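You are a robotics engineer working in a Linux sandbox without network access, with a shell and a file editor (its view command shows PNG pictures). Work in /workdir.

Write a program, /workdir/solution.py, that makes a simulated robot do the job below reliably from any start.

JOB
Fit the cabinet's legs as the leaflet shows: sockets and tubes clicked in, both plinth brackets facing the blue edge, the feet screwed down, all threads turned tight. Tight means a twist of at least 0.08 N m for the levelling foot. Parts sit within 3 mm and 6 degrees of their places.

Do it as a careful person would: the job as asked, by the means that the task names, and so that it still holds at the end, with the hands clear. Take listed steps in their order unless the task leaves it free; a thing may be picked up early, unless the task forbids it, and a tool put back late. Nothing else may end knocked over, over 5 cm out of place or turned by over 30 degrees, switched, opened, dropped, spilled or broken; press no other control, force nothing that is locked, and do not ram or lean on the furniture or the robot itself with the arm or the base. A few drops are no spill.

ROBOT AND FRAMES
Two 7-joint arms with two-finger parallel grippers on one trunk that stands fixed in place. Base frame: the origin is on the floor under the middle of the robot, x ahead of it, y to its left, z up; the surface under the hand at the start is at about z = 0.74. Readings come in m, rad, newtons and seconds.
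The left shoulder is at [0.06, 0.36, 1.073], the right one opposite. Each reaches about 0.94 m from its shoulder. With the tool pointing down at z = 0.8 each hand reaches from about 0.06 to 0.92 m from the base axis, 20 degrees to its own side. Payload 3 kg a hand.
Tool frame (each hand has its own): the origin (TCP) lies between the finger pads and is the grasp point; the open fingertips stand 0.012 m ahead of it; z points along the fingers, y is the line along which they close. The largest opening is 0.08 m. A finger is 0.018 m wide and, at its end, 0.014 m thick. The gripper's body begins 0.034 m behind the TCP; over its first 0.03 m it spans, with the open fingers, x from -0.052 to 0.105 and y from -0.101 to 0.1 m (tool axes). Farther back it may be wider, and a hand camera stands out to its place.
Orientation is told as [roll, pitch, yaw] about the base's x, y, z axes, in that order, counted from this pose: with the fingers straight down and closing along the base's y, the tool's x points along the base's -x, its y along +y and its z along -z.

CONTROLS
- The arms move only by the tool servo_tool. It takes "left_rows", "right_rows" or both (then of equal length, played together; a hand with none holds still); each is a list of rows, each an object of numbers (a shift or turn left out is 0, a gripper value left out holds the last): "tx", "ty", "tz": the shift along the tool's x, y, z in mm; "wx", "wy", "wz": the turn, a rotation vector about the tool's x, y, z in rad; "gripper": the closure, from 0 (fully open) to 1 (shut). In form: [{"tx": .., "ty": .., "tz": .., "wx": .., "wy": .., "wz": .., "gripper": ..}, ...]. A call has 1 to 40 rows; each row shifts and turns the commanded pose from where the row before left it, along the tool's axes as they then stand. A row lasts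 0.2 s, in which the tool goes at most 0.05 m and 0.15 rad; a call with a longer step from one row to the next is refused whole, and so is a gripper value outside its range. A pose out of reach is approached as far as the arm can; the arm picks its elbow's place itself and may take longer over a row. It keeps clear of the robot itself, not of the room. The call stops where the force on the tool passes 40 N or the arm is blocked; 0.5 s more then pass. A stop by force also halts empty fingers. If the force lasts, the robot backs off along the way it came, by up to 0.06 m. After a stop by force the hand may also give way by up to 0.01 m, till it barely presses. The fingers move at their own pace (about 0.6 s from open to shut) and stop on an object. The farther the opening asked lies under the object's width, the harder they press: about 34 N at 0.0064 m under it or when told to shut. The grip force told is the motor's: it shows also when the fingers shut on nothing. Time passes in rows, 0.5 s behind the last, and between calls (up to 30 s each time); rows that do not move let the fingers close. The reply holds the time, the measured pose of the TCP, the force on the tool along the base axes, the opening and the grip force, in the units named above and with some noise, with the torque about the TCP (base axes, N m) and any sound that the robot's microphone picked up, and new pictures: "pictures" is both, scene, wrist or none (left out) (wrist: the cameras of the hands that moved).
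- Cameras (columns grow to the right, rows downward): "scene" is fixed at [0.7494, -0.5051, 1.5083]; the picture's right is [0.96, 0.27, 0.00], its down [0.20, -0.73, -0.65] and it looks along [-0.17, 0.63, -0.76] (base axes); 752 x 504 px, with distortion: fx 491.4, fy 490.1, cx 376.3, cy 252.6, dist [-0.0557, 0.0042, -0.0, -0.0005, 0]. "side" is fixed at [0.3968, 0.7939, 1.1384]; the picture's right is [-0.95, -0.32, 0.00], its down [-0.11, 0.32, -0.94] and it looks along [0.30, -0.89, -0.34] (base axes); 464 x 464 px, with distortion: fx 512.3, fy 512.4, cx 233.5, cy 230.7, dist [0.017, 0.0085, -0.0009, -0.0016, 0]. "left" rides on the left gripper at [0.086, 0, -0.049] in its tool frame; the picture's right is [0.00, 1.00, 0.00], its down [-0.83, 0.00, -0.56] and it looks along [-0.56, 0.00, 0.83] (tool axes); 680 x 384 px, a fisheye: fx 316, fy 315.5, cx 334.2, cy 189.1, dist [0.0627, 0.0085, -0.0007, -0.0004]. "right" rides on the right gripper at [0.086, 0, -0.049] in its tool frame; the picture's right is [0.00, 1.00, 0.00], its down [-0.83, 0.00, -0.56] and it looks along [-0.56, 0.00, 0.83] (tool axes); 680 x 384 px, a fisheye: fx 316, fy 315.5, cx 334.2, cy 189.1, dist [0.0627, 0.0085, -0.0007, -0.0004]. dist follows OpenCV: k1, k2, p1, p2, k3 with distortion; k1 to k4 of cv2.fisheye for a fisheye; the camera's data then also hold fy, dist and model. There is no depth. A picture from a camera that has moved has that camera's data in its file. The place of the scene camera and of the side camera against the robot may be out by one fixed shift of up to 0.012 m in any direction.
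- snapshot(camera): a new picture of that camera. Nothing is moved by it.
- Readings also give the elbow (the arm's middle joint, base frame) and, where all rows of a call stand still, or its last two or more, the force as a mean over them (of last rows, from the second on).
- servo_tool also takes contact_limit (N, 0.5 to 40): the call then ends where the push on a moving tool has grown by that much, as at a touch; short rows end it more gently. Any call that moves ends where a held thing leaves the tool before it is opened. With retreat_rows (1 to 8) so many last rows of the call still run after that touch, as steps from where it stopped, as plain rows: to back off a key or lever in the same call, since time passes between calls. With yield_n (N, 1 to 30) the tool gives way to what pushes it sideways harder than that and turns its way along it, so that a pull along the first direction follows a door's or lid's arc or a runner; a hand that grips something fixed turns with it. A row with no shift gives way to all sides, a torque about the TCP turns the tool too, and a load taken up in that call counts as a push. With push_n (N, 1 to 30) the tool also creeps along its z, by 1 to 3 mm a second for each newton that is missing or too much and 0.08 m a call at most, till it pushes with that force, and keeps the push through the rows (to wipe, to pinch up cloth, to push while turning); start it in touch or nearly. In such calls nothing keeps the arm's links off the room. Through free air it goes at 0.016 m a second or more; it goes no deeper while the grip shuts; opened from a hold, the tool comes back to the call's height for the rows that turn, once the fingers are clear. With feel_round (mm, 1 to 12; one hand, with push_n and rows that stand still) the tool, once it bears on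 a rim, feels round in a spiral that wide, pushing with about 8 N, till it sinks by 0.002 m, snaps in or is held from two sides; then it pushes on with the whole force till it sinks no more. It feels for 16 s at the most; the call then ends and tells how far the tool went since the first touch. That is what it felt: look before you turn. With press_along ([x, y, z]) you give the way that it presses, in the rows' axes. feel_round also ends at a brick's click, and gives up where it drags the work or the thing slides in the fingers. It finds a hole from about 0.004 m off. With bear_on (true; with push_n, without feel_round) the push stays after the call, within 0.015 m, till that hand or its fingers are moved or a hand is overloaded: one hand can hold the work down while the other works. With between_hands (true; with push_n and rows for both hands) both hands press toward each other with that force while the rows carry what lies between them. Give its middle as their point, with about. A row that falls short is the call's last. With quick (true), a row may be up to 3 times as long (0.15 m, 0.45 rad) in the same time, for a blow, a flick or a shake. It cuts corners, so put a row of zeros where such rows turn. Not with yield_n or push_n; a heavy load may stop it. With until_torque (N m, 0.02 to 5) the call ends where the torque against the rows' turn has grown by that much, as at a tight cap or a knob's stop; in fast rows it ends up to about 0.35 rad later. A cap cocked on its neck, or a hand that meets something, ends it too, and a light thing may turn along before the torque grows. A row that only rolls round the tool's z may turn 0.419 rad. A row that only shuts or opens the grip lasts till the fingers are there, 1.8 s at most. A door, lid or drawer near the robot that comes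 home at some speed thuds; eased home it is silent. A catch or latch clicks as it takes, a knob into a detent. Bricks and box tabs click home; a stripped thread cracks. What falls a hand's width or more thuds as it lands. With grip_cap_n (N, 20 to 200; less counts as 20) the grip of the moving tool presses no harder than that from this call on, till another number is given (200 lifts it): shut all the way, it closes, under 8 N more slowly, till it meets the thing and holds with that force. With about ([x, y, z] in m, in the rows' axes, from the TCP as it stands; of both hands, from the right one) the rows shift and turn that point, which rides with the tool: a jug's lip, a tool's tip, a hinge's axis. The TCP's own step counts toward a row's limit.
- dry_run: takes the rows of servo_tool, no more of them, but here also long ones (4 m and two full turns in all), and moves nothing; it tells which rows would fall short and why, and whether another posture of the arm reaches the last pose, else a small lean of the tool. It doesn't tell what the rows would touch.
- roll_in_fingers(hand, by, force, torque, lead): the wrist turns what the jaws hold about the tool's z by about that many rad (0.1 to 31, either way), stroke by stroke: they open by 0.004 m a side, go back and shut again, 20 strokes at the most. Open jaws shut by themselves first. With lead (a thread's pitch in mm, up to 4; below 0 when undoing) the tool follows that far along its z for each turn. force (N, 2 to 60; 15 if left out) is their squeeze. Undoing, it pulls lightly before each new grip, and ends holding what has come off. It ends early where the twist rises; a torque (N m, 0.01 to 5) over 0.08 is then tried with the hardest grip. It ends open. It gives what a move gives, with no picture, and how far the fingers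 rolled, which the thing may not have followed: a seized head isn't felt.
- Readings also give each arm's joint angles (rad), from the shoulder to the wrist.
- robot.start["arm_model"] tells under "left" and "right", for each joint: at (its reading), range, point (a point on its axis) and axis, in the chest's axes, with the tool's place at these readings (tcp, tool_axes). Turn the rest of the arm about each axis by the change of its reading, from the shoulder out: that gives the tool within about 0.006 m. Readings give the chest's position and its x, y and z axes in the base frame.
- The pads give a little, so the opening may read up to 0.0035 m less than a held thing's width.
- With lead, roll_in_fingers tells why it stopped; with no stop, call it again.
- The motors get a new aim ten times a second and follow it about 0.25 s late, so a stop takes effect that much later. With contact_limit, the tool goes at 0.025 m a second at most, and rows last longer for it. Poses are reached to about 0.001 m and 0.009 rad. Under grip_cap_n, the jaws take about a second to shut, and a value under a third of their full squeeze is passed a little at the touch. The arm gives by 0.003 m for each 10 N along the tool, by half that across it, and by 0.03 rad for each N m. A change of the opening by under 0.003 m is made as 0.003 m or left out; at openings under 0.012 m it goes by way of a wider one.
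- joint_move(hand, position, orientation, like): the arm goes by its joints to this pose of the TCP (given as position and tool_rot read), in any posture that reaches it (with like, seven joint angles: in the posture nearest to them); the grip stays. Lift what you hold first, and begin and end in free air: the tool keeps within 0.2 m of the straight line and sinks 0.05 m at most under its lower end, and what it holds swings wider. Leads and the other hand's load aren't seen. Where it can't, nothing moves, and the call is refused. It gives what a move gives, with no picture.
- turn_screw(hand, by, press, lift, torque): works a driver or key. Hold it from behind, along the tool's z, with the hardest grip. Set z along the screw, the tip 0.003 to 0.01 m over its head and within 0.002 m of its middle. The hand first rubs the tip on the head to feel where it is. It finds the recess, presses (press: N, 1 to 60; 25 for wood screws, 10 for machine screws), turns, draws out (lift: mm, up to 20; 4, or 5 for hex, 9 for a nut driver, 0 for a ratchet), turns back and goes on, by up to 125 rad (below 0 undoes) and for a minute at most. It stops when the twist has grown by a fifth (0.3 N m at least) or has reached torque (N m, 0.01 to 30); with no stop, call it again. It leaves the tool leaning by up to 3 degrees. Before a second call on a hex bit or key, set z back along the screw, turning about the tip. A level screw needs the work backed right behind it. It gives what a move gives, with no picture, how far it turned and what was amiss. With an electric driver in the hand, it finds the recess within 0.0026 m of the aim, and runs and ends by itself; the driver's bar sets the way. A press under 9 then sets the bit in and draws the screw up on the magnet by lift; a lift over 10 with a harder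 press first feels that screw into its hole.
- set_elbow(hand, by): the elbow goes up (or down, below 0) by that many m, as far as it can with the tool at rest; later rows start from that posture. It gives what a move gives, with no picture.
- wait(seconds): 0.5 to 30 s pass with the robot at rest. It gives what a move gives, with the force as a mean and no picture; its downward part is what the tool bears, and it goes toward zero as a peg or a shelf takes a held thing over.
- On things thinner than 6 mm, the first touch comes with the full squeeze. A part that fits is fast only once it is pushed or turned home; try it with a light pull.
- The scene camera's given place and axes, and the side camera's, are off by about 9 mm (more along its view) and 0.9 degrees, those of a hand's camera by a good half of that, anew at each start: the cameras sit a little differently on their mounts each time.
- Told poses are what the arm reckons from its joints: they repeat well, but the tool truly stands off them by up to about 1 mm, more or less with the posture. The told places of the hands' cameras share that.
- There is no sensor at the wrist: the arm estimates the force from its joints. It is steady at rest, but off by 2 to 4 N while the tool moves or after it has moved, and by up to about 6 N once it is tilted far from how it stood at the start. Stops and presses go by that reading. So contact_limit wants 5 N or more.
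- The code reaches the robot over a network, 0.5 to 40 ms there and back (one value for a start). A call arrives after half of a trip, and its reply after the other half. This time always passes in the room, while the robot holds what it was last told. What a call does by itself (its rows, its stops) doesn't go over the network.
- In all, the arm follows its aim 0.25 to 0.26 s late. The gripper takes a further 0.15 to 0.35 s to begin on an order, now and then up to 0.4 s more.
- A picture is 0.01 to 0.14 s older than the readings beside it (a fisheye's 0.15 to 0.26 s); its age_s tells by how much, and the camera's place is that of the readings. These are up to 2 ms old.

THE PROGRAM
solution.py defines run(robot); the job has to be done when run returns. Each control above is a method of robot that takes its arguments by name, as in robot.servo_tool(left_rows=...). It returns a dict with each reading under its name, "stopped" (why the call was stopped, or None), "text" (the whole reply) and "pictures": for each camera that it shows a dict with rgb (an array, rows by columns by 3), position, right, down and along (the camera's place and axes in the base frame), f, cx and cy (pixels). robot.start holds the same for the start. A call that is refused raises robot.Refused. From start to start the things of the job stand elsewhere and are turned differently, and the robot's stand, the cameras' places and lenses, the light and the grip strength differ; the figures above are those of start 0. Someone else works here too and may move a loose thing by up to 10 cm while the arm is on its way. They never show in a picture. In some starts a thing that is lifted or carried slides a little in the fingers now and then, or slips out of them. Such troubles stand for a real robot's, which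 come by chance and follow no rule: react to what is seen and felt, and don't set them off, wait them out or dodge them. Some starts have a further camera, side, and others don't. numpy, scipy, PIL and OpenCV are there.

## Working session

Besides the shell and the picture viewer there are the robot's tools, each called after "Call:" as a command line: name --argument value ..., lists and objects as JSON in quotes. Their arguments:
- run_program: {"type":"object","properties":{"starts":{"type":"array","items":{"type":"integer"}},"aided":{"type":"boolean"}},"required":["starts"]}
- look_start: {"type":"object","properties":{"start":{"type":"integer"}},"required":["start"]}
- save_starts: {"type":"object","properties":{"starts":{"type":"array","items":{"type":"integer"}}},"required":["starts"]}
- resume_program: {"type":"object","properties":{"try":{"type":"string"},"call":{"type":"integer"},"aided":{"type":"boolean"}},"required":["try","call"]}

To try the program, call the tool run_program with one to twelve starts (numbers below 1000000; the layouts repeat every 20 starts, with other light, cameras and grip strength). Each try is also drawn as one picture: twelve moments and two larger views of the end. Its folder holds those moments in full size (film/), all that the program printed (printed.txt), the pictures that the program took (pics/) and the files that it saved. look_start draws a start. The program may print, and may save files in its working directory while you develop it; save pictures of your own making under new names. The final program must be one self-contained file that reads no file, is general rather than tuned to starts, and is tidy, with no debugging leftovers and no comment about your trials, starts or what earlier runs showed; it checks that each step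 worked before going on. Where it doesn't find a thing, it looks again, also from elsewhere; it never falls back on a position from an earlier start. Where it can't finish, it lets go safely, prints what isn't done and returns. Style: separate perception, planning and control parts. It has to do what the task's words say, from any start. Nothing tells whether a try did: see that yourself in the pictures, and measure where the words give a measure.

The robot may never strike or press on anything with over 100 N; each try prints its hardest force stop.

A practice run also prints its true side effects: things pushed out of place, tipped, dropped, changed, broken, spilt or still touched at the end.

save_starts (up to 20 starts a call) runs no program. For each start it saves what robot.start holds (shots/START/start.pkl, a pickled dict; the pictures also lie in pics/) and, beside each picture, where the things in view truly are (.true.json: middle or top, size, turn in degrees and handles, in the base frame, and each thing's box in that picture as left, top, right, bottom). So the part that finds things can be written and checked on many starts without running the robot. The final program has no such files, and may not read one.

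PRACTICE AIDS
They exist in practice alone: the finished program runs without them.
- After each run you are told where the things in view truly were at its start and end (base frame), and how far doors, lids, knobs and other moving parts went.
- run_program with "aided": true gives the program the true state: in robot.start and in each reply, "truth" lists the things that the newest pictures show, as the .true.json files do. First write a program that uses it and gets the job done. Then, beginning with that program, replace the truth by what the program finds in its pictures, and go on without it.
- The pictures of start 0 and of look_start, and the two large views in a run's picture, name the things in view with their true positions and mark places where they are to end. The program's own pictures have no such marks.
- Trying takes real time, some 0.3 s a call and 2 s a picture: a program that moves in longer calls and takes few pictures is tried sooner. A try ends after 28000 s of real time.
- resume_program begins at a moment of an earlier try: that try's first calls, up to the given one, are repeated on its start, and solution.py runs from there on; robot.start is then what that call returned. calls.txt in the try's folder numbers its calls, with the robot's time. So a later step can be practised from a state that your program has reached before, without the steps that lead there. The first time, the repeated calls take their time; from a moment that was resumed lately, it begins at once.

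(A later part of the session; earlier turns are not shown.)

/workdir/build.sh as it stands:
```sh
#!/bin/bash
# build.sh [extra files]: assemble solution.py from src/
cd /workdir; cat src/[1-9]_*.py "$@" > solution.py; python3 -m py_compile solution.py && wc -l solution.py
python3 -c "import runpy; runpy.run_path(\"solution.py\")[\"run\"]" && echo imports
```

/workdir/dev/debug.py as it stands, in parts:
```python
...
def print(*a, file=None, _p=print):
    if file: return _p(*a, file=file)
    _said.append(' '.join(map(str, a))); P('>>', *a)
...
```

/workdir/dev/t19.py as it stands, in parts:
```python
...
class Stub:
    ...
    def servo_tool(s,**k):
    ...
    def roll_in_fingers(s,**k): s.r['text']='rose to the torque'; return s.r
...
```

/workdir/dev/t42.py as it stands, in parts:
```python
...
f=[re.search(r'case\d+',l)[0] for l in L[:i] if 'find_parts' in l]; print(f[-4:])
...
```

Call:
run_program --starts '[200,201,202,203,204,205,206,207,208,209,210,211]' --aided false

```text
start 200: the program ran to its end; ended at 1166 s after 368 calls; force stops 1, the hardest at 40 N; side effects: none; picture: runs/033_start200/film.png
truly, at the start (base frame, m): plinth bracket middle [0.788, 0.308, 0.77], turned -90.0 degrees; plinth bracket middle [0.788, -0.208, 0.77], turned -90.0 degrees; leg socket middle [0.54, 0.263, 0.783], turned -90.0 degrees; leg socket middle [0.63, 0.263, 0.783], turned -90.0 degrees; leg socket middle [0.54, 0.353, 0.783], turned -90.0 degrees; leg socket middle [0.63, 0.353, 0.783], turned -90.0 degrees; leg tube middle [0.715, 0.263, 0.808], turned -90.0 degrees; leg tube middle [0.715, 0.353, 0.808], turned -90.0 degrees; leg tube middle [0.715, -0.163, 0.808], turned -90.0 degrees; leg tube middle [0.715, -0.253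, 0.808], turned -90.0 degrees; levelling foot middle [0.54, -0.163, 0.796], turned -90.0 degrees; levelling foot middle [0.63, -0.163, 0.796], turned -90.0 degrees; levelling foot middle [0.54, -0.253, 0.796], turned -90.0 degrees; levelling foot middle [0.63, -0.253, 0.796], turned -90.0 degrees; cabinet floor panel middle [0.665, 0.05, 0.767], turned -90.0 degrees; cabinet legs board middle [0.66, 0.05, 0.76], turned -90.0 degrees
truly, at the end (base frame, m): plinth bracket middle [0.572, 0.15, 0.823], turned -90.0 degrees; plinth bracket middle [0.572, -0.049, 0.823], turned -90.0 degrees; leg socket middle [0.754, -0.051, 0.787], turned -91.0 degrees; leg socket middle [0.574, -0.05, 0.788], turned -150.0 degrees; leg socket middle [0.575, 0.15, 0.788], turned -90.0 degrees; leg socket middle [0.755, 0.149, 0.787], turned -106.0 degrees; leg tube middle [0.755, 0.149, 0.831], turned -96.0 degrees; leg tube middle [0.575, 0.15, 0.831], turned -90.0 degrees; leg tube middle [0.754, -0.051, 0.831], turned -91.0 degrees; leg tube middle [0.574, -0.05, 0.831], turned -86.0 degrees; levelling foot middle [0.755, 0.149, 0.885], turned -75.0 degrees; levelling foot middle [0.754, -0.051, 0.885], turned -72.0 degrees; levelling foot middle [0.574, -0.05, 0.885], turned -88.0 degrees; levelling foot middle [0.575, 0.15, 0.885], turned -87.0 degrees
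socket on leg 3: the part slipped out of the fingers
tube on leg 4: the part slipped out of the fingers
All four legs are fitted.

start 201: the program ran to its end; ended at 1071 s after 305 calls; force stops 2, the hardest at 40 N; side effects: none; picture: runs/033_start201/film.png
truly, at the start (base frame, m): plinth bracket middle [0.788, 0.308, 0.77], turned -90.0 degrees; plinth bracket middle [0.788, -0.208, 0.77], turned -90.0 degrees; leg socket middle [0.54, 0.263, 0.783], turned -90.0 degrees; leg socket middle [0.63, 0.263, 0.783], turned -90.0 degrees; leg socket middle [0.54, 0.353, 0.783], turned -90.0 degrees; leg socket middle [0.63, 0.353, 0.783], turned -90.0 degrees; leg tube middle [0.715, 0.263, 0.808], turned -90.0 degrees; leg tube middle [0.715, 0.353, 0.808], turned -90.0 degrees; leg tube middle [0.715, -0.163, 0.808], turned -90.0 degrees; leg tube middle [0.715, -0.253, 0.808], turned -90.0 degrees; levelling foot middle [0.54, -0.163, 0.796], turned -90.0 degrees; levelling foot middle [0.63, -0.163, 0.796], turned -90.0 degrees; levelling foot middle [0.54, -0.253, 0.796], turned -90.0 degrees; levelling foot middle [0.63, -0.253, 0.796], turned -90.0 degrees; cabinet floor panel middle [0.665, 0.05, 0.767], turned -90.0 degrees; cabinet legs board middle [0.66, 0.05, 0.76], turned -90.0 degrees
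truly, at the end (base frame, m): plinth bracket middle [0.572, 0.15, 0.823], turned -93.0 degrees; plinth bracket middle [0.573, -0.049, 0.823], turned -91.0 degrees; leg socket middle [0.754, -0.05, 0.788], turned -90.0 degrees; leg socket middle [0.574, -0.049, 0.788], turned -149.0 degrees; leg socket middle [0.575, 0.151, 0.788], turned -90.0 degrees; leg socket middle [0.755, 0.15, 0.788], turned -105.0 degrees; leg tube middle [0.755, 0.15, 0.831], turned -90.0 degrees; leg tube middle [0.575, 0.151, 0.831], turned -90.0 degrees; leg tube middle [0.754, -0.05, 0.831], turned -88.0 degrees; leg tube middle [0.574, -0.049, 0.831], turned -85.0 degrees; levelling foot middle [0.755, 0.15, 0.885], turned -75.0 degrees; levelling foot middle [0.754, -0.05, 0.885], turned -73.0 degrees; levelling foot middle [0.574, -0.049, 0.885], turned -86.0 degrees; levelling foot middle [0.575, 0.151, 0.885], turned -87.0 degrees
All four legs are fitted.

start 202: the program ran to its end; ended at 1235 s after 392 calls; force stops 0; side effects: none; picture: runs/033_start202/film.png
truly, at the start (base frame, m): plinth bracket middle [0.788, 0.308, 0.77], turned -90.0 degrees; plinth bracket middle [0.788, -0.208, 0.77], turned -90.0 degrees; leg socket middle [0.54, 0.263, 0.783], turned -90.0 degrees; leg socket middle [0.63, 0.263, 0.783], turned -90.0 degrees; leg socket middle [0.54, 0.353, 0.783], turned -90.0 degrees; leg socket middle [0.63, 0.353, 0.783], turned -90.0 degrees; leg tube middle [0.715, 0.263, 0.808], turned -90.0 degrees; leg tube middle [0.715, 0.353, 0.808], turned -90.0 degrees; leg tube middle [0.715, -0.163, 0.808], turned -90.0 degrees; leg tube middle [0.715, -0.253, 0.808], turned -90.0 degrees; levelling foot middle [0.54, -0.163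, 0.796], turned -90.0 degrees; levelling foot middle [0.63, -0.163, 0.796], turned -90.0 degrees; levelling foot middle [0.54, -0.253, 0.796], turned -90.0 degrees; levelling foot middle [0.63, -0.253, 0.796], turned -90.0 degrees; cabinet floor panel middle [0.665, 0.05, 0.767], turned -90.0 degrees; cabinet legs board middle [0.66, 0.05, 0.76], turned -90.0 degrees
truly, at the end (base frame, m): plinth bracket middle [0.573, 0.15, 0.823], turned -90.0 degrees; plinth bracket middle [0.572, -0.049, 0.823], turned -90.0 degrees; leg socket middle [0.754, -0.05, 0.787], turned -90.0 degrees; leg socket middle [0.574, -0.05, 0.788], turned -150.0 degrees; leg socket middle [0.575, 0.15, 0.788], turned -100.0 degrees; leg socket middle [0.755, 0.15, 0.788], turned -104.0 degrees; leg tube middle [0.755, 0.15, 0.831], turned -92.0 degrees; leg tube middle [0.575, 0.15, 0.831], turned -91.0 degrees; leg tube middle [0.754, -0.05, 0.831], turned -89.0 degrees; leg tube middle [0.574, -0.05, 0.831], turned -83.0 degrees; levelling foot middle [0.755, 0.15, 0.885], turned -74.0 degrees; levelling foot middle [0.754, -0.05, 0.885], turned -72.0 degrees; levelling foot middle [0.574, -0.05, 0.885], turned -88.0 degrees; levelling foot middle [0.575, 0.15, 0.885], turned -86.0 degrees
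The socket goes back: the left arm fell short of its goal
socket on leg 2: the left arm fell short of its goal
tube on leg 1: the part slipped out of the fingers
tube on leg 1: the part slipped out of the fingers
All four legs are fitted.

start 203: the program ran to its end; ended at 1196 s after 343 calls; force stops 3, the hardest at 49 N; side effects: none; picture: runs/033_start203/film.png
truly, at the start (base frame, m): plinth bracket middle [0.788, 0.308, 0.77], turned -90.0 degrees; plinth bracket middle [0.788, -0.208, 0.77], turned -90.0 degrees; leg socket middle [0.54, 0.263, 0.783], turned -90.0 degrees; leg socket middle [0.63, 0.263, 0.783], turned -90.0 degrees; leg socket middle [0.54, 0.353, 0.783], turned -90.0 degrees; leg socket middle [0.63, 0.353, 0.783], turned -90.0 degrees; leg tube middle [0.715, 0.263, 0.808], turned -90.0 degrees; leg tube middle [0.715, 0.353, 0.808], turned -90.0 degrees; leg tube middle [0.715, -0.163, 0.808], turned -90.0 degrees; leg tube middle [0.715, -0.253, 0.808], turned -90.0 degrees; levelling foot middle [0.54, -0.163, 0.796], turned -90.0 degrees; levelling foot middle [0.63, -0.163, 0.796], turned -90.0 degrees; levelling foot middle [0.54, -0.253, 0.796], turned -90.0 degrees; levelling foot middle [0.63, -0.253, 0.796], turned -90.0 degrees; cabinet floor panel middle [0.665, 0.05, 0.767], turned -90.0 degrees; cabinet legs board middle [0.66, 0.05, 0.76], turned -90.0 degrees
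truly, at the end (base frame, m): plinth bracket middle [0.573, 0.15, 0.823], turned -90.0 degrees; plinth bracket middle [0.573, -0.05, 0.823], turned -87.0 degrees; leg socket middle [0.754, -0.05, 0.788], turned -89.0 degrees; leg socket middle [0.574, -0.05, 0.788], turned -152.0 degrees; leg socket middle [0.575, 0.15, 0.787], turned -90.0 degrees; leg socket middle [0.755, 0.15, 0.788], turned -104.0 degrees; leg tube middle [0.755, 0.15, 0.831], turned -93.0 degrees; leg tube middle [0.575, 0.15, 0.831], turned -91.0 degrees; leg tube middle [0.754, -0.05, 0.831], turned -87.0 degrees; leg tube middle [0.574, -0.05, 0.831], turned -85.0 degrees; levelling foot middle [0.755, 0.15, 0.885], turned -72.0 degrees; levelling foot middle [0.754, -0.05, 0.885], turned -72.0 degrees; levelling foot middle [0.574, -0.05, 0.885], turned -87.0 degrees; levelling foot middle [0.575, 0.15, 0.885], turned -87.0 degrees
tube on leg 1: the part slipped out of the fingers
All four legs are fitted.

start 204: the program ran to its end; ended at 1134 s after 318 calls; force stops 0; side effects: none; picture: runs/033_start204/film.png
truly, at the start (base frame, m): plinth bracket middle [0.788, 0.308, 0.77], turned -90.0 degrees; plinth bracket middle [0.788, -0.208, 0.77], turned -90.0 degrees; leg socket middle [0.54, 0.263, 0.783], turned -90.0 degrees; leg socket middle [0.63, 0.263, 0.783], turned -90.0 degrees; leg socket middle [0.54, 0.353, 0.783], turned -90.0 degrees; leg socket middle [0.63, 0.353, 0.783], turned -90.0 degrees; leg tube middle [0.715, 0.263, 0.808], turned -90.0 degrees; leg tube middle [0.715, 0.353, 0.808], turned -90.0 degrees; leg tube middle [0.715, -0.163, 0.808], turned -90.0 degrees; leg tube middle [0.715, -0.253, 0.808], turned -90.0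 degrees; levelling foot middle [0.54, -0.163, 0.796], turned -90.0 degrees; levelling foot middle [0.63, -0.163, 0.796], turned -90.0 degrees; levelling foot middle [0.54, -0.253, 0.796], turned -90.0 degrees; levelling foot middle [0.63, -0.253, 0.796], turned -90.0 degrees; cabinet floor panel middle [0.665, 0.05, 0.767], turned -90.0 degrees; cabinet legs board middle [0.66, 0.05, 0.76], turned -90.0 degrees
truly, at the end (base frame, m): plinth bracket middle [0.573, 0.15, 0.823], turned -90.0 degrees; plinth bracket middle [0.572, -0.049, 0.823], turned -90.0 degrees; leg socket middle [0.754, -0.05, 0.788], turned -90.0 degrees; leg socket middle [0.574, -0.05, 0.788], turned -151.0 degrees; leg socket middle [0.575, 0.15, 0.787], turned -91.0 degrees; leg socket middle [0.755, 0.15, 0.788], turned -106.0 degrees; leg tube middle [0.755, 0.15, 0.831], turned -91.0 degrees; leg tube middle [0.575, 0.15, 0.831], turned -92.0 degrees; leg tube middle [0.754, -0.05, 0.831], turned -90.0 degrees; leg tube middle [0.574, -0.05, 0.831], turned -87.0 degrees; levelling foot middle [0.755, 0.15, 0.885], turned -80.0 degrees; levelling foot middle [0.754, -0.05, 0.885], turned -73.0 degrees; levelling foot middle [0.574, -0.05, 0.885], turned -86.0 degrees; levelling foot middle [0.575, 0.15, 0.885], turned -85.0 degrees
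All four legs are fitted.

start 205: the program ran to its end; ended at 1103 s after 297 calls; force stops 1, the hardest at 40 N; side effects: none; picture: runs/033_start205/film.png
truly, at the start (base frame, m): plinth bracket middle [0.788, 0.308, 0.77], turned -90.0 degrees; plinth bracket middle [0.788, -0.208, 0.77], turned -90.0 degrees; leg socket middle [0.54, 0.263, 0.783], turned -90.0 degrees; leg socket middle [0.63, 0.263, 0.783], turned -90.0 degrees; leg socket middle [0.54, 0.353, 0.783], turned -90.0 degrees; leg socket middle [0.63, 0.353, 0.783], turned -90.0 degrees; leg tube middle [0.715, 0.263, 0.808], turned -90.0 degrees; leg tube middle [0.715, 0.353, 0.808], turned -90.0 degrees; leg tube middle [0.715, -0.163, 0.808], turned -90.0 degrees; leg tube middle [0.715, -0.253, 0.808], turned -90.0 degrees; levelling foot middle [0.54, -0.163, 0.796], turned -90.0 degrees; levelling foot middle [0.63, -0.163, 0.796], turned -90.0 degrees; levelling foot middle [0.54, -0.253, 0.796], turned -90.0 degrees; levelling foot middle [0.63, -0.253, 0.796], turned -90.0 degrees; cabinet floor panel middle [0.665, 0.05, 0.767], turned -90.0 degrees; cabinet legs board middle [0.66, 0.05, 0.76], turned -90.0 degrees
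truly, at the end (base frame, m): plinth bracket middle [0.573, 0.15, 0.823], turned -90.0 degrees; plinth bracket middle [0.572, -0.049, 0.823], turned -90.0 degrees; leg socket middle [0.754, -0.051, 0.788], turned -90.0 degrees; leg socket middle [0.574, -0.05, 0.788], turned -149.0 degrees; leg socket middle [0.575, 0.15, 0.787], turned -90.0 degrees; leg socket middle [0.755, 0.149, 0.788], turned -106.0 degrees; leg tube middle [0.755, 0.149, 0.831], turned -89.0 degrees; leg tube middle [0.575, 0.15, 0.831], turned -90.0 degrees; leg tube middle [0.754, -0.051, 0.831], turned -89.0 degrees; leg tube middle [0.574, -0.05, 0.831], turned -87.0 degrees; levelling foot middle [0.755, 0.149, 0.885], turned -73.0 degrees; levelling foot middle [0.754, -0.051, 0.885], turned -73.0 degrees; levelling foot middle [0.574, -0.05, 0.885], turned -88.0 degrees; levelling foot middle [0.575, 0.15, 0.885], turned -86.0 degrees
All four legs are fitted.

start 206: the program ran to its end; ended at 1135 s after 321 calls; force stops 0; side effects: none; picture: runs/033_start206/film.png
truly, at the start (base frame, m): plinth bracket middle [0.788, 0.308, 0.77], turned -90.0 degrees; plinth bracket middle [0.788, -0.208, 0.77], turned -90.0 degrees; leg socket middle [0.54, 0.263, 0.783], turned -90.0 degrees; leg socket middle [0.63, 0.263, 0.783], turned -90.0 degrees; leg socket middle [0.54, 0.353, 0.783], turned -90.0 degrees; leg socket middle [0.63, 0.353, 0.783], turned -90.0 degrees; leg tube middle [0.715, 0.263, 0.808], turned -90.0 degrees; leg tube middle [0.715, 0.353, 0.808], turned -90.0 degrees; leg tube middle [0.715, -0.163, 0.808], turned -90.0 degrees; leg tube middle [0.715, -0.253, 0.808], turned -90.0 degrees; levelling foot middle [0.54, -0.163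, 0.796], turned -90.0 degrees; levelling foot middle [0.63, -0.163, 0.796], turned -90.0 degrees; levelling foot middle [0.54, -0.253, 0.796], turned -90.0 degrees; levelling foot middle [0.63, -0.253, 0.796], turned -90.0 degrees; cabinet floor panel middle [0.665, 0.05, 0.767], turned -90.0 degrees; cabinet legs board middle [0.66, 0.05, 0.76], turned -90.0 degrees
truly, at the end (base frame, m): plinth bracket middle [0.574, 0.15, 0.823], turned -93.0 degrees; plinth bracket middle [0.572, -0.05, 0.823], turned -90.0 degrees; leg socket middle [0.755, -0.05, 0.788], turned -90.0 degrees; leg socket middle [0.575, -0.049, 0.788], turned -151.0 degrees; leg socket middle [0.575, 0.151, 0.787], turned -90.0 degrees; leg socket middle [0.755, 0.15, 0.788], turned -105.0 degrees; leg tube middle [0.755, 0.15, 0.831], turned -92.0 degrees; leg tube middle [0.575, 0.151, 0.831], turned -90.0 degrees; leg tube middle [0.755, -0.05, 0.831], turned -90.0 degrees; leg tube middle [0.575, -0.049, 0.831], turned -85.0 degrees; levelling foot middle [0.755, 0.15, 0.885], turned -76.0 degrees; levelling foot middle [0.755, -0.05, 0.885], turned -75.0 degrees; levelling foot middle [0.575, -0.049, 0.885], turned -87.0 degrees; levelling foot middle [0.575, 0.151, 0.885], turned -86.0 degrees
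All four legs are fitted.

start 207: the program ran to its end; ended at 1472 s after 487 calls; force stops 1, the hardest at 40 N; side effects: none; picture: runs/033_start207/film.png
truly, at the start (base frame, m): plinth bracket middle [0.788, 0.308, 0.77], turned -90.0 degrees; plinth bracket middle [0.788, -0.208, 0.77], turned -90.0 degrees; leg socket middle [0.54, 0.263, 0.783], turned -90.0 degrees; leg socket middle [0.63, 0.263, 0.783], turned -90.0 degrees; leg socket middle [0.54, 0.353, 0.783], turned -90.0 degrees; leg socket middle [0.63, 0.353, 0.783], turned -90.0 degrees; leg tube middle [0.715, 0.263, 0.808], turned -90.0 degrees; leg tube middle [0.715, 0.353, 0.808], turned -90.0 degrees; leg tube middle [0.715, -0.163, 0.808], turned -90.0 degrees; leg tube middle [0.715, -0.253, 0.808], turned -90.0 degrees; levelling foot middle [0.54, -0.163, 0.796], turned -90.0 degrees; levelling foot middle [0.63, -0.163, 0.796], turned -90.0 degrees; levelling foot middle [0.54, -0.253, 0.796], turned -90.0 degrees; levelling foot middle [0.63, -0.253, 0.796], turned -90.0 degrees; cabinet floor panel middle [0.665, 0.05, 0.767], turned -90.0 degrees; cabinet legs board middle [0.66, 0.05, 0.76], turned -90.0 degrees
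truly, at the end (base frame, m): plinth bracket middle [0.574, 0.15, 0.823], turned -91.0 degrees; plinth bracket middle [0.573, -0.049, 0.823], turned -92.0 degrees; leg socket middle [0.754, -0.05, 0.788], turned -98.0 degrees; leg socket middle [0.574, -0.049, 0.788], turned -151.0 degrees; leg socket middle [0.576, 0.151, 0.787], turned -90.0 degrees; leg socket middle [0.756, 0.15, 0.788], turned -105.0 degrees; leg tube middle [0.756, 0.15, 0.831], turned -90.0 degrees; leg tube middle [0.576, 0.151, 0.831], turned -89.0 degrees; leg tube middle [0.754, -0.05, 0.831], turned -89.0 degrees; leg tube middle [0.574, -0.049, 0.831], turned -84.0 degrees; levelling foot middle [0.756, 0.15, 0.885], turned -63.0 degrees; levelling foot middle [0.754, -0.05, 0.885], turned -85.0 degrees; levelling foot middle [0.574, -0.049, 0.885], turned -86.0 degrees; levelling foot middle [0.576, 0.151, 0.885], turned -85.0 degrees
socket on leg 3: the part slipped out of the fingers
socket on leg 3: the part slipped out of the fingers
foot on leg 4: the part slipped out of the fingers
foot on leg 4: no hold: the fingers press with 39 N, 18 mm apart
foot on leg 4: no hold: the fingers press with 40 N, 18 mm apart
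foot on leg 4: the foot is not seen on leg 4
All four legs are fitted.

start 208: the program ran to its end; ended at 1087 s after 301 calls; force stops 0; side effects: none; picture: runs/033_start208/film.png
truly, at the start (base frame, m): plinth bracket middle [0.788, 0.308, 0.77], turned -90.0 degrees; plinth bracket middle [0.788, -0.208, 0.77], turned -90.0 degrees; leg socket middle [0.54, 0.263, 0.783], turned -90.0 degrees; leg socket middle [0.63, 0.263, 0.783], turned -90.0 degrees; leg socket middle [0.54, 0.353, 0.783], turned -90.0 degrees; leg socket middle [0.63, 0.353, 0.783], turned -90.0 degrees; leg tube middle [0.715, 0.263, 0.808], turned -90.0 degrees; leg tube middle [0.715, 0.353, 0.808], turned -90.0 degrees; leg tube middle [0.715, -0.163, 0.808], turned -90.0 degrees; leg tube middle [0.715, -0.253, 0.808], turned -90.0 degrees; levelling foot middle [0.54, -0.163, 0.796], turned -90.0 degrees; levelling foot middle [0.63, -0.163, 0.796], turned -90.0 degrees; levelling foot middle [0.54, -0.253, 0.796], turned -90.0 degrees; levelling foot middle [0.63, -0.253, 0.796], turned -90.0 degrees; cabinet floor panel middle [0.665, 0.05, 0.767], turned -90.0 degrees; cabinet legs board middle [0.66, 0.05, 0.76], turned -90.0 degrees
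truly, at the end (base frame, m): plinth bracket middle [0.573, 0.151, 0.823], turned -92.0 degrees; plinth bracket middle [0.572, -0.049, 0.823], turned -90.0 degrees; leg socket middle [0.754, -0.05, 0.787], turned -90.0 degrees; leg socket middle [0.574, -0.05, 0.788], turned -150.0 degrees; leg socket middle [0.575, 0.15, 0.788], turned -92.0 degrees; leg socket middle [0.755, 0.15, 0.788], turned -105.0 degrees; leg tube middle [0.755, 0.15, 0.831], turned -92.0 degrees; leg tube middle [0.575, 0.15, 0.831], turned -90.0 degrees; leg tube middle [0.754, -0.05, 0.831], turned -92.0 degrees; leg tube middle [0.574, -0.05, 0.831], turned -87.0 degrees; levelling foot middle [0.755, 0.15, 0.885], turned -75.0 degrees; levelling foot middle [0.754, -0.05, 0.885], turned -74.0 degrees; levelling foot middle [0.574, -0.05, 0.885], turned -85.0 degrees; levelling foot middle [0.575, 0.15, 0.885], turned -86.0 degrees
All four legs are fitted.

start 209: the program ran to its end; ended at 1108 s after 300 calls; force stops 0; side effects: none; picture: runs/033_start209/film.png
truly, at the start (base frame, m): plinth bracket middle [0.788, 0.308, 0.77], turned -90.0 degrees; plinth bracket middle [0.788, -0.208, 0.77], turned -90.0 degrees; leg socket middle [0.54, 0.263, 0.783], turned -90.0 degrees; leg socket middle [0.63, 0.263, 0.783], turned -90.0 degrees; leg socket middle [0.54, 0.353, 0.783], turned -90.0 degrees; leg socket middle [0.63, 0.353, 0.783], turned -90.0 degrees; leg tube middle [0.715, 0.263, 0.808], turned -90.0 degrees; leg tube middle [0.715, 0.353, 0.808], turned -90.0 degrees; leg tube middle [0.715, -0.163, 0.808], turned -90.0 degrees; leg tube middle [0.715, -0.253, 0.808], turned -90.0 degrees; levelling foot middle [0.54, -0.163, 0.796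], turned -90.0 degrees; levelling foot middle [0.63, -0.163, 0.796], turned -90.0 degrees; levelling foot middle [0.54, -0.253, 0.796], turned -90.0 degrees; levelling foot middle [0.63, -0.253, 0.796], turned -90.0 degrees; cabinet floor panel middle [0.665, 0.05, 0.767], turned -90.0 degrees; cabinet legs board middle [0.66, 0.05, 0.76], turned -90.0 degrees
truly, at the end (base frame, m): plinth bracket middle [0.572, 0.15, 0.823], turned -89.0 degrees; plinth bracket middle [0.573, -0.05, 0.823], turned -90.0 degrees; leg socket middle [0.754, -0.05, 0.788], turned -94.0 degrees; leg socket middle [0.574, -0.05, 0.788], turned -150.0 degrees; leg socket middle [0.575, 0.15, 0.787], turned -90.0 degrees; leg socket middle [0.755, 0.15, 0.788], turned -105.0 degrees; leg tube middle [0.755, 0.15, 0.831], turned -92.0 degrees; leg tube middle [0.575, 0.15, 0.831], turned -90.0 degrees; leg tube middle [0.754, -0.05, 0.831], turned -90.0 degrees; leg tube middle [0.574, -0.05, 0.831], turned -86.0 degrees; levelling foot middle [0.755, 0.15, 0.885], turned -75.0 degrees; levelling foot middle [0.754, -0.05, 0.885], turned -74.0 degrees; levelling foot middle [0.574, -0.05, 0.885], turned -87.0 degrees; levelling foot middle [0.575, 0.15, 0.885], turned -85.0 degrees
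All four legs are fitted.

start 210: the program ran to its end; ended at 1084 s after 311 calls; force stops 1, the hardest at 40 N; side effects: none; picture: runs/033_start210/film.png
truly, at the start (base frame, m): plinth bracket middle [0.788, 0.308, 0.77], turned -90.0 degrees; plinth bracket middle [0.788, -0.208, 0.77], turned -90.0 degrees; leg socket middle [0.54, 0.263, 0.783], turned -90.0 degrees; leg socket middle [0.63, 0.263, 0.783], turned -90.0 degrees; leg socket middle [0.54, 0.353, 0.783], turned -90.0 degrees; leg socket middle [0.63, 0.353, 0.783], turned -90.0 degrees; leg tube middle [0.715, 0.263, 0.808], turned -90.0 degrees; leg tube middle [0.715, 0.353, 0.808], turned -90.0 degrees; leg tube middle [0.715, -0.163, 0.808], turned -90.0 degrees; leg tube middle [0.715, -0.253, 0.808], turned -90.0 degrees; levelling foot middle [0.54, -0.163, 0.796], turned -90.0 degrees; levelling foot middle [0.63, -0.163, 0.796], turned -90.0 degrees; levelling foot middle [0.54, -0.253, 0.796], turned -90.0 degrees; levelling foot middle [0.63, -0.253, 0.796], turned -90.0 degrees; cabinet floor panel middle [0.665, 0.05, 0.767], turned -90.0 degrees; cabinet legs board middle [0.66, 0.05, 0.76], turned -90.0 degrees
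truly, at the end (base frame, m): plinth bracket middle [0.573, 0.149, 0.823], turned -89.0 degrees; plinth bracket middle [0.572, -0.05, 0.823], turned -90.0 degrees; leg socket middle [0.754, -0.051, 0.788], turned -91.0 degrees; leg socket middle [0.574, -0.05, 0.788], turned -150.0 degrees; leg socket middle [0.575, 0.15, 0.788], turned -90.0 degrees; leg socket middle [0.755, 0.149, 0.788], turned -106.0 degrees; leg tube middle [0.755, 0.149, 0.831], turned -90.0 degrees; leg tube middle [0.575, 0.15, 0.831], turned -88.0 degrees; leg tube middle [0.754, -0.051, 0.831], turned -90.0 degrees; leg tube middle [0.574, -0.05, 0.831], turned -89.0 degrees; levelling foot middle [0.755, 0.149, 0.885], turned -73.0 degrees; levelling foot middle [0.754, -0.051, 0.885], turned -76.0 degrees; levelling foot middle [0.574, -0.05, 0.885], turned -87.0 degrees; levelling foot middle [0.575, 0.15, 0.885], turned -84.0 degrees
All four legs are fitted.

start 211: the program ran to its end; ended at 1096 s after 310 calls; force stops 3, the hardest at 40 N; side effects: none; picture: runs/033_start211/film.png
truly, at the start (base frame, m): plinth bracket middle [0.788, 0.308, 0.77], turned -90.0 degrees; plinth bracket middle [0.788, -0.208, 0.77], turned -90.0 degrees; leg socket middle [0.54, 0.263, 0.783], turned -90.0 degrees; leg socket middle [0.63, 0.263, 0.783], turned -90.0 degrees; leg socket middle [0.54, 0.353, 0.783], turned -90.0 degrees; leg socket middle [0.63, 0.353, 0.783], turned -90.0 degrees; leg tube middle [0.715, 0.263, 0.808], turned -90.0 degrees; leg tube middle [0.715, 0.353, 0.808], turned -90.0 degrees; leg tube middle [0.715, -0.163, 0.808], turned -90.0 degrees; leg tube middle [0.715, -0.253, 0.808], turned -90.0 degrees; levelling foot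 middle [0.54, -0.163, 0.796], turned -90.0 degrees; levelling foot middle [0.63, -0.163, 0.796], turned -90.0 degrees; levelling foot middle [0.54, -0.253, 0.796], turned -90.0 degrees; levelling foot middle [0.63, -0.253, 0.796], turned -90.0 degrees; cabinet floor panel middle [0.665, 0.05, 0.767], turned -90.0 degrees; cabinet legs board middle [0.66, 0.05, 0.76], turned -90.0 degrees
truly, at the end (base frame, m): plinth bracket middle [0.574, 0.15, 0.823], turned -90.0 degrees; plinth bracket middle [0.572, -0.049, 0.823], turned -90.0 degrees; leg socket middle [0.755, -0.05, 0.788], turned -90.0 degrees; leg socket middle [0.574, -0.049, 0.788], turned -151.0 degrees; leg socket middle [0.575, 0.151, 0.788], turned -90.0 degrees; leg socket middle [0.755, 0.15, 0.787], turned -105.0 degrees; leg tube middle [0.755, 0.15, 0.831], turned -91.0 degrees; leg tube middle [0.575, 0.151, 0.831], turned -90.0 degrees; leg tube middle [0.755, -0.05, 0.831], turned -88.0 degrees; leg tube middle [0.575, -0.049, 0.831], turned -84.0 degrees; levelling foot middle [0.755, 0.15, 0.885], turned -72.0 degrees; levelling foot middle [0.755, -0.05, 0.885], turned -74.0 degrees; levelling foot middle [0.575, -0.049, 0.885], turned -88.0 degrees; levelling foot middle [0.575, 0.151, 0.885], turned -86.0 degrees
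All four legs are fitted.
```

```bash
cd /workdir && cp -r src src_033 && cp solution.py /workdir/dev/solution_033.py && ls runs/033_start207 && grep -c . runs/033_start207/calls.txt && grep -n "roll_in" runs/033_start207/calls.txt | cut -c1-260 | head -30; cat runs/033_start207/printed.txt
```

```text
calls.txt
film
film.png
pics
printed.txt
solution.py
487
404:404 1002.5 s roll_in_fingers
405:405 1015.5 s roll_in_fingers
425:425 1119.0 s roll_in_fingers
426:426 1141.3 s roll_in_fingers
427:427 1154.2 s roll_in_fingers
446:446 1267.8 s roll_in_fingers
447:447 1292.3 s roll_in_fingers
448:448 1304.7 s roll_in_fingers
469:469 1405.5 s roll_in_fingers
470:470 1431.2 s roll_in_fingers
471:471 1443.9 s roll_in_fingers
socket on leg 3: the part slipped out of the fingers
socket on leg 3: the part slipped out of the fingers
foot on leg 4: the part slipped out of the fingers
foot on leg 4: no hold: the fingers press with 39 N, 18 mm apart
foot on leg 4: no hold: the fingers press with 40 N, 18 mm apart
foot on leg 4: the foot is not seen on leg 4
All four legs are fitted.
```

View /workdir/runs/033_start207/film.png

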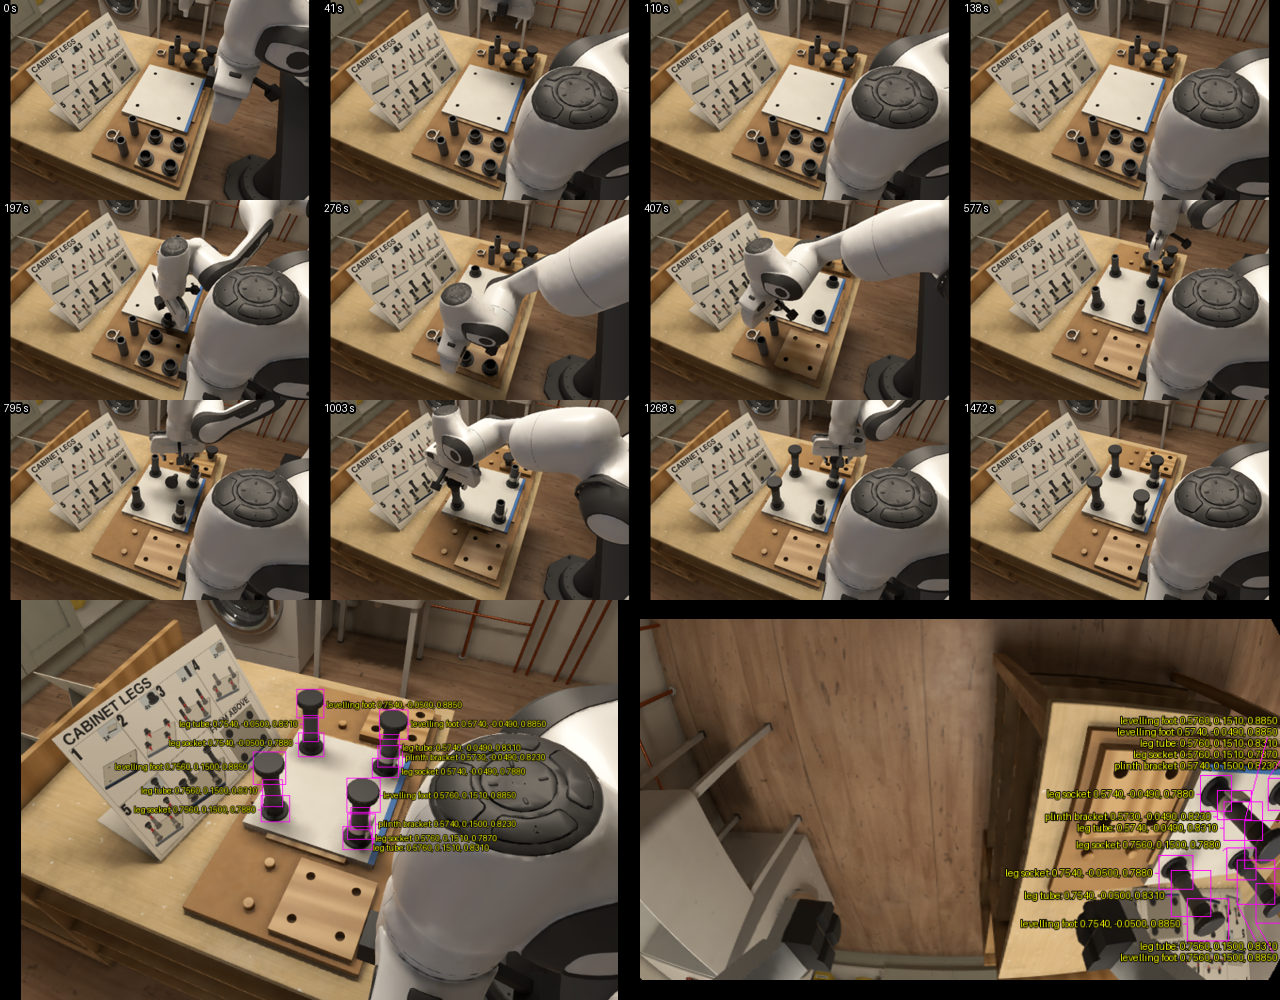

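```bash
cd /workdir && sed -n 372,412p runs/033_start207/calls.txt; for s in 200 201 202 203 204 205 206 208 209 210 211; do echo -n "$s: "; grep -c roll_in runs/033_start$s/calls.txt; done; ls runs/033_start207/pics | tail -50 | tr '\n' ' '
cat > solution.py <<'EOF'
import numpy as np


def brief(tag, r):
    print(tag, "| L", r["left_position"], r["left_finger_gap"], r["left_wrist_force"], "| R", r["right_position"],
          r["right_finger_gap"], r["right_wrist_force"], "| stopped", r.get("stopped"), "| heard", r.get("heard"))


def run(robot):
    s = robot.start
    brief("at 403", s)
    hand = min(("left", "right"), key=lambda h: s[f"{h}_position"][2])
    turns = 2 * np.pi * 3
    for by, torque in ((turns + 12, 0.15), (1, 0.3), (1, 0.3)):
        r = robot.roll_in_fingers(hand=hand, by=by, force=15, torque=torque, lead=4.0)
        print(r["text"][:420].replace("\n", " ; "))
        print("...", r["text"][-420:].replace("\n", " ; "))
        brief(f"roll {by:.1f}", r)
    rows = f"{hand}_rows"
    brief("shut", robot.servo_tool(**{rows: [{"gripper": 1.0}]}))
    brief("rest", robot.wait(seconds=1))
    brief("pull", robot.servo_tool(**{rows: [{"tz": -1.0}] * 10}, contact_limit=8))
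    brief("rest", robot.wait(seconds=1))
    brief("open", robot.servo_tool(**{rows: [{"gripper": 0.0}]}))
    brief("up", robot.servo_tool(**{rows: [{"tz": -20.0}] * 4}))
EOF
```

```text
372 845.3 s dry_run
373 850.9 s servo_tool
374 850.9 s dry_run
375 853.6 s servo_tool
376 858.5 s joint_move
377 862.3 s servo_tool
378 862.3 s dry_run
379 867.1 s servo_tool
380 868.8 s dry_run
381 870.5 s servo_tool
382 870.6 s dry_run
383 872.9 s servo_tool
384 873.0 s dry_run
385 875.3 s servo_tool
386 875.4 s dry_run
387 877.7 s servo_tool
388 877.8 s dry_run
389 880.1 s servo_tool
390 883.2 s dry_run
391 885.2 s servo_tool
392 886.2 s servo_tool
393 888.7 s servo_tool
394 890.3 s servo_tool
395 897.3 s servo_tool
396 899.7 s servo_tool
397 918.7 s servo_tool
398 920.2 s servo_tool
399 921.8 s servo_tool
400 922.1 s dry_run
401 924.4 s servo_tool
402 925.4 s servo_tool
403 928.2 s servo_tool
404 1002.5 s roll_in_fingers
405 1015.5 s roll_in_fingers
406 1016.6 s servo_tool
407 1018.1 s servo_tool
408 1022.1 s servo_tool
409 1022.1 s dry_run
410 1025.3 s servo_tool
411 1026.5 s servo_tool
412 1027.4 s servo_tool
200: 11
201: 11
202: 11
203: 11
204: 11
205: 11
206: 11
208: 11
209: 11
210: 11
211: 11
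443_left.json 443_left.png 447_left.json 447_left.png 449_left.json 449_left.png 456_left.json 456_left.png 459_right.json 459_right.png 464_right.json 464_right.png 469_right.json 469_right.png 471_right.json 471_right.png 479_right.json 479_right.png 481_right.json 481_right.png 486_right.json 486_right.png 491_right.json 491_right.png 493_right.json 493_right.png 502_right.json 502_right.png 504_right.json 504_right.png 508_right.json 508_right.png 514_right.json 514_right.png 516_right.json 516_right.png 527_right.json 527_right.png 529_right.json 529_right.png 531_right.json 531_right.png 533_right.json 533_right.png 536_left.json 536_left.png 538_left.json 538_left.png 540_left.json 540_left.png 
```

Call:
resume_program --try "033_start207" --call 403

```text
start 207: the program ran to its end; ended at 1037 s after 9 calls; force stops 1, the hardest at 40 N; side effects: none; picture: runs/034_start207/film.png
truly, at the start (base frame, m): plinth bracket middle [0.788, 0.308, 0.77], turned -90.0 degrees; plinth bracket middle [0.788, -0.208, 0.77], turned -90.0 degrees; leg socket middle [0.54, 0.263, 0.783], turned -90.0 degrees; leg socket middle [0.63, 0.263, 0.783], turned -90.0 degrees; leg socket middle [0.54, 0.353, 0.783], turned -90.0 degrees; leg socket middle [0.63, 0.353, 0.783], turned -90.0 degrees; leg tube middle [0.715, 0.263, 0.808], turned -90.0 degrees; leg tube middle [0.715, 0.353, 0.808], turned -90.0 degrees; leg tube middle [0.715, -0.163, 0.808], turned -90.0 degrees; leg tube middle [0.715, -0.253, 0.808], turned -90.0 degrees; levelling foot middle [0.54, -0.163, 0.796], turned -90.0 degrees; levelling foot middle [0.63, -0.163, 0.796], turned -90.0 degrees; levelling foot middle [0.54, -0.253, 0.796], turned -90.0 degrees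; levelling foot middle [0.63, -0.253, 0.796], turned -90.0 degrees; cabinet floor panel middle [0.665, 0.05, 0.767], turned -90.0 degrees; cabinet legs board middle [0.66, 0.05, 0.76], turned -90.0 degrees
truly, at the end (base frame, m): plinth bracket middle [0.573, 0.151, 0.823], turned -91.0 degrees; plinth bracket middle [0.573, -0.049, 0.823], turned -91.0 degrees; leg socket middle [0.755, -0.05, 0.788], turned -98.0 degrees; leg socket middle [0.575, -0.049, 0.788], turned -151.0 degrees; leg socket middle [0.575, 0.151, 0.787], turned -89.0 degrees; leg socket middle [0.755, 0.15, 0.788], turned -105.0 degrees; leg tube middle [0.755, 0.15, 0.831], turned -90.0 degrees; leg tube middle [0.575, 0.151, 0.831], turned -89.0 degrees; leg tube middle [0.755, -0.05, 0.831], turned -89.0 degrees; leg tube middle [0.575, -0.049, 0.831], turned -84.0 degrees; levelling foot middle [0.755, 0.15, 0.885], turned -63.0 degrees; levelling foot middle [0.629, -0.162, 0.796], turned -94.0 degrees; levelling foot middle [0.54, -0.253, 0.796], turned -90.0 degrees; levelling foot middle [0.63, -0.253, 0.796], turned -90.0 degrees; cabinet floor panel middle [0.665, 0.05, 0.767], turned -90.0 degrees; leaflet middle [0.983, 0.104, 0.873], turned -101.0 degrees
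-0.0001, 1.073] ; chest axes: [[1.0, 0.0, 0.0], [0.0, 1.0, 0.0], [0.0, 0.0, 1.0]] ; stops so far: 1, the hardest at 40 N ; fingers rolled: 0.017 ; strokes: 2 ; stopped: the twist at the wrist rose to the torque asked for
roll 1.0 | L [0.7555, 0.1491, 0.918] 0.0698 [0.9, 2.9, -1.4] | R [0.4368, -0.4798, 1.0688] 0.0799 [-2.1, -1.3, -0.5] | stopped the twist at the wrist rose to the torque asked for | heard None
t: 1028.2 ; left_position: [0.7555, 0.1495, 0.9181] ; left_tool_rot: [0.003, -0.007, -2.089] ; left_wrist_force: [1.5, 1.3, -0.5] ; left_mean force: [1.59, 1.08, -0.67] ; left_moment: [-0.2, 0.24, -0.02] ; left_finger_gap: 0.0695 ; left_finger_force: 0.0 ; left_joint angles: [0.019, 0.747, 0.365, 1.41, -0.278, 1.033, -1.653] ; left_elbow: [0.331, 0.3251, 1.2519] ; right_position: [0.4369, -0.4797, 1.0688] ; right_tool_rot: [0.002, 0.0, -0
... t: [0.01, -0.05, -0.05] ; right_finger_gap: 0.0799 ; right_finger_force: 0.1 ; right_joint angles: [0.297, -0.548, -0.559, 2.538, -0.314, 1.101, -0.045] ; right_elbow: [-0.0281, -0.4329, 1.3791] ; chest position: [-0.0, -0.0001, 1.073] ; chest axes: [[1.0, 0.0, 0.0], [0.0, 1.0, 0.0], [0.0, 0.0, 1.0]] ; stops so far: 1, the hardest at 40 N ; fingers rolled: 0.035 ; strokes: 2 ; stopped: the twist at the wrist rose to the torque asked for
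roll 1.0 | L [0.7555, 0.1495, 0.9181] 0.0695 [1.5, 1.3, -0.5] | R [0.4369, -0.4797, 1.0688] 0.0799 [-1.5, -1.3, -0.7] | stopped the twist at the wrist rose to the torque asked for | heard None
shut | L [0.7555, 0.1495, 0.9181] 0.0544 [1.6, 1.1, -0.9] | R [0.4368, -0.4798, 1.0688] 0.0799 [-1.7, -1.3, -0.6] | stopped None | heard None
rest | L [0.7555, 0.1495, 0.9181] 0.0544 [1.2, 1.2, -0.9] | R [0.4368, -0.4798, 1.0688] 0.0799 [-1.6, -1.2, -0.6] | stopped None | heard None
pull | L [0.7555, 0.1496, 0.9181] 0.0544 [0.0, 1.4, -1.3] | R [0.4369, -0.4797, 1.0688] 0.0799 [-1.7, -1.4, -0.8] | stopped stopped in row 5 (left hand): the force on the tool changed by as much as was asked; the commanded pose now lies on the row's line, as far along as the tool got | heard None
rest | L [0.7555, 0.1496, 0.9181] 0.0544 [0.8, 1.2, -1.5] | R [0.4369, -0.4797, 1.0688] 0.0799 [-1.7, -1.3, -0.7] | stopped None | heard None
open | L [0.7555, 0.1496, 0.9181] 0.0799 [1.1, 1.5, -1.4] | R [0.4368, -0.4798, 1.0688] 0.0799 [-1.6, -1.3, -0.8] | stopped None | heard None
up | L [0.7551, 0.1498, 0.9981] 0.0799 [0.1, 2.7, -0.9] | R [0.4369, -0.4797, 1.0688] 0.0799 [-1.2, -1.5, -0.5] | stopped None | heard None
```

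```bash
cd /workdir && ./build.sh && cmp solution.py runs/033_start207/solution.py && echo "restored, identical"
```

```text
2003 solution.py
imports
restored, identical
```

```bash
cd /workdir && python3 - <<'EOF'
from PIL import Image, ImageDraw
import glob
W,H=420,282
sheet=Image.new("RGB",(W*4,H*3))
for i,s in enumerate(range(200,212)):
    fs=sorted(glob.glob(f"runs/033_start{s}/film/*"))
    if i==0: print([f.split('/')[-1] for f in fs])
    im=Image.open(f"runs/033_start{s}/film.png").convert("RGB").crop((960,400,1280,600)).resize((W,H),Image.LANCZOS)
    ImageDraw.Draw(im).text((W-30,4),str(s),fill="yellow")
    sheet.paste(im,((i%4)*W,(i//4)*H))
sheet.save("/tmp/ends.png")
EOF
cat dev/t42.py
```

```text
['00_0s.png', '01_26s.png', '02_95s.png', '03_124s.png', '04_185s.png', '05_232s.png', '06_320s.png', '07_397s.png', '08_551s.png', '09_745s.png', '10_1100s.png', '11_1166s.png']
from lib import *
R='/workdir/runs/032_start142'
L=open(R+'/log.txt').read().split('\n'); i=[k for k,l in enumerate(L) if 'no way to take a tube' in l][0]
f=[re.search(r'case\d+',l)[0] for l in L[:i] if 'find_parts' in l]; print(f[-4:])
V,sc,c=loadcase(R+'/'+f[-1]+'.pkl'); V0,_,_=loadcase(R+'/'+f[-2]+'.pkl')
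print([(p.shape.name,p.middle*1e3) for p in sc.loose],[[s.name for s in l.fitted] for l in sc.legs])
cv2.imwrite('/tmp/a.png',np.vstack([np.hstack([v.raw for v in V0[:2]]),np.hstack([v.raw for v in V[:2]])])[:,:,::-1])
print('\n'.join(re.sub(r'q=\[.*?\]','',l)[:170] for l in L[i-45:i+1] if 'look_round' not in l and 'recheck' not in l))
```

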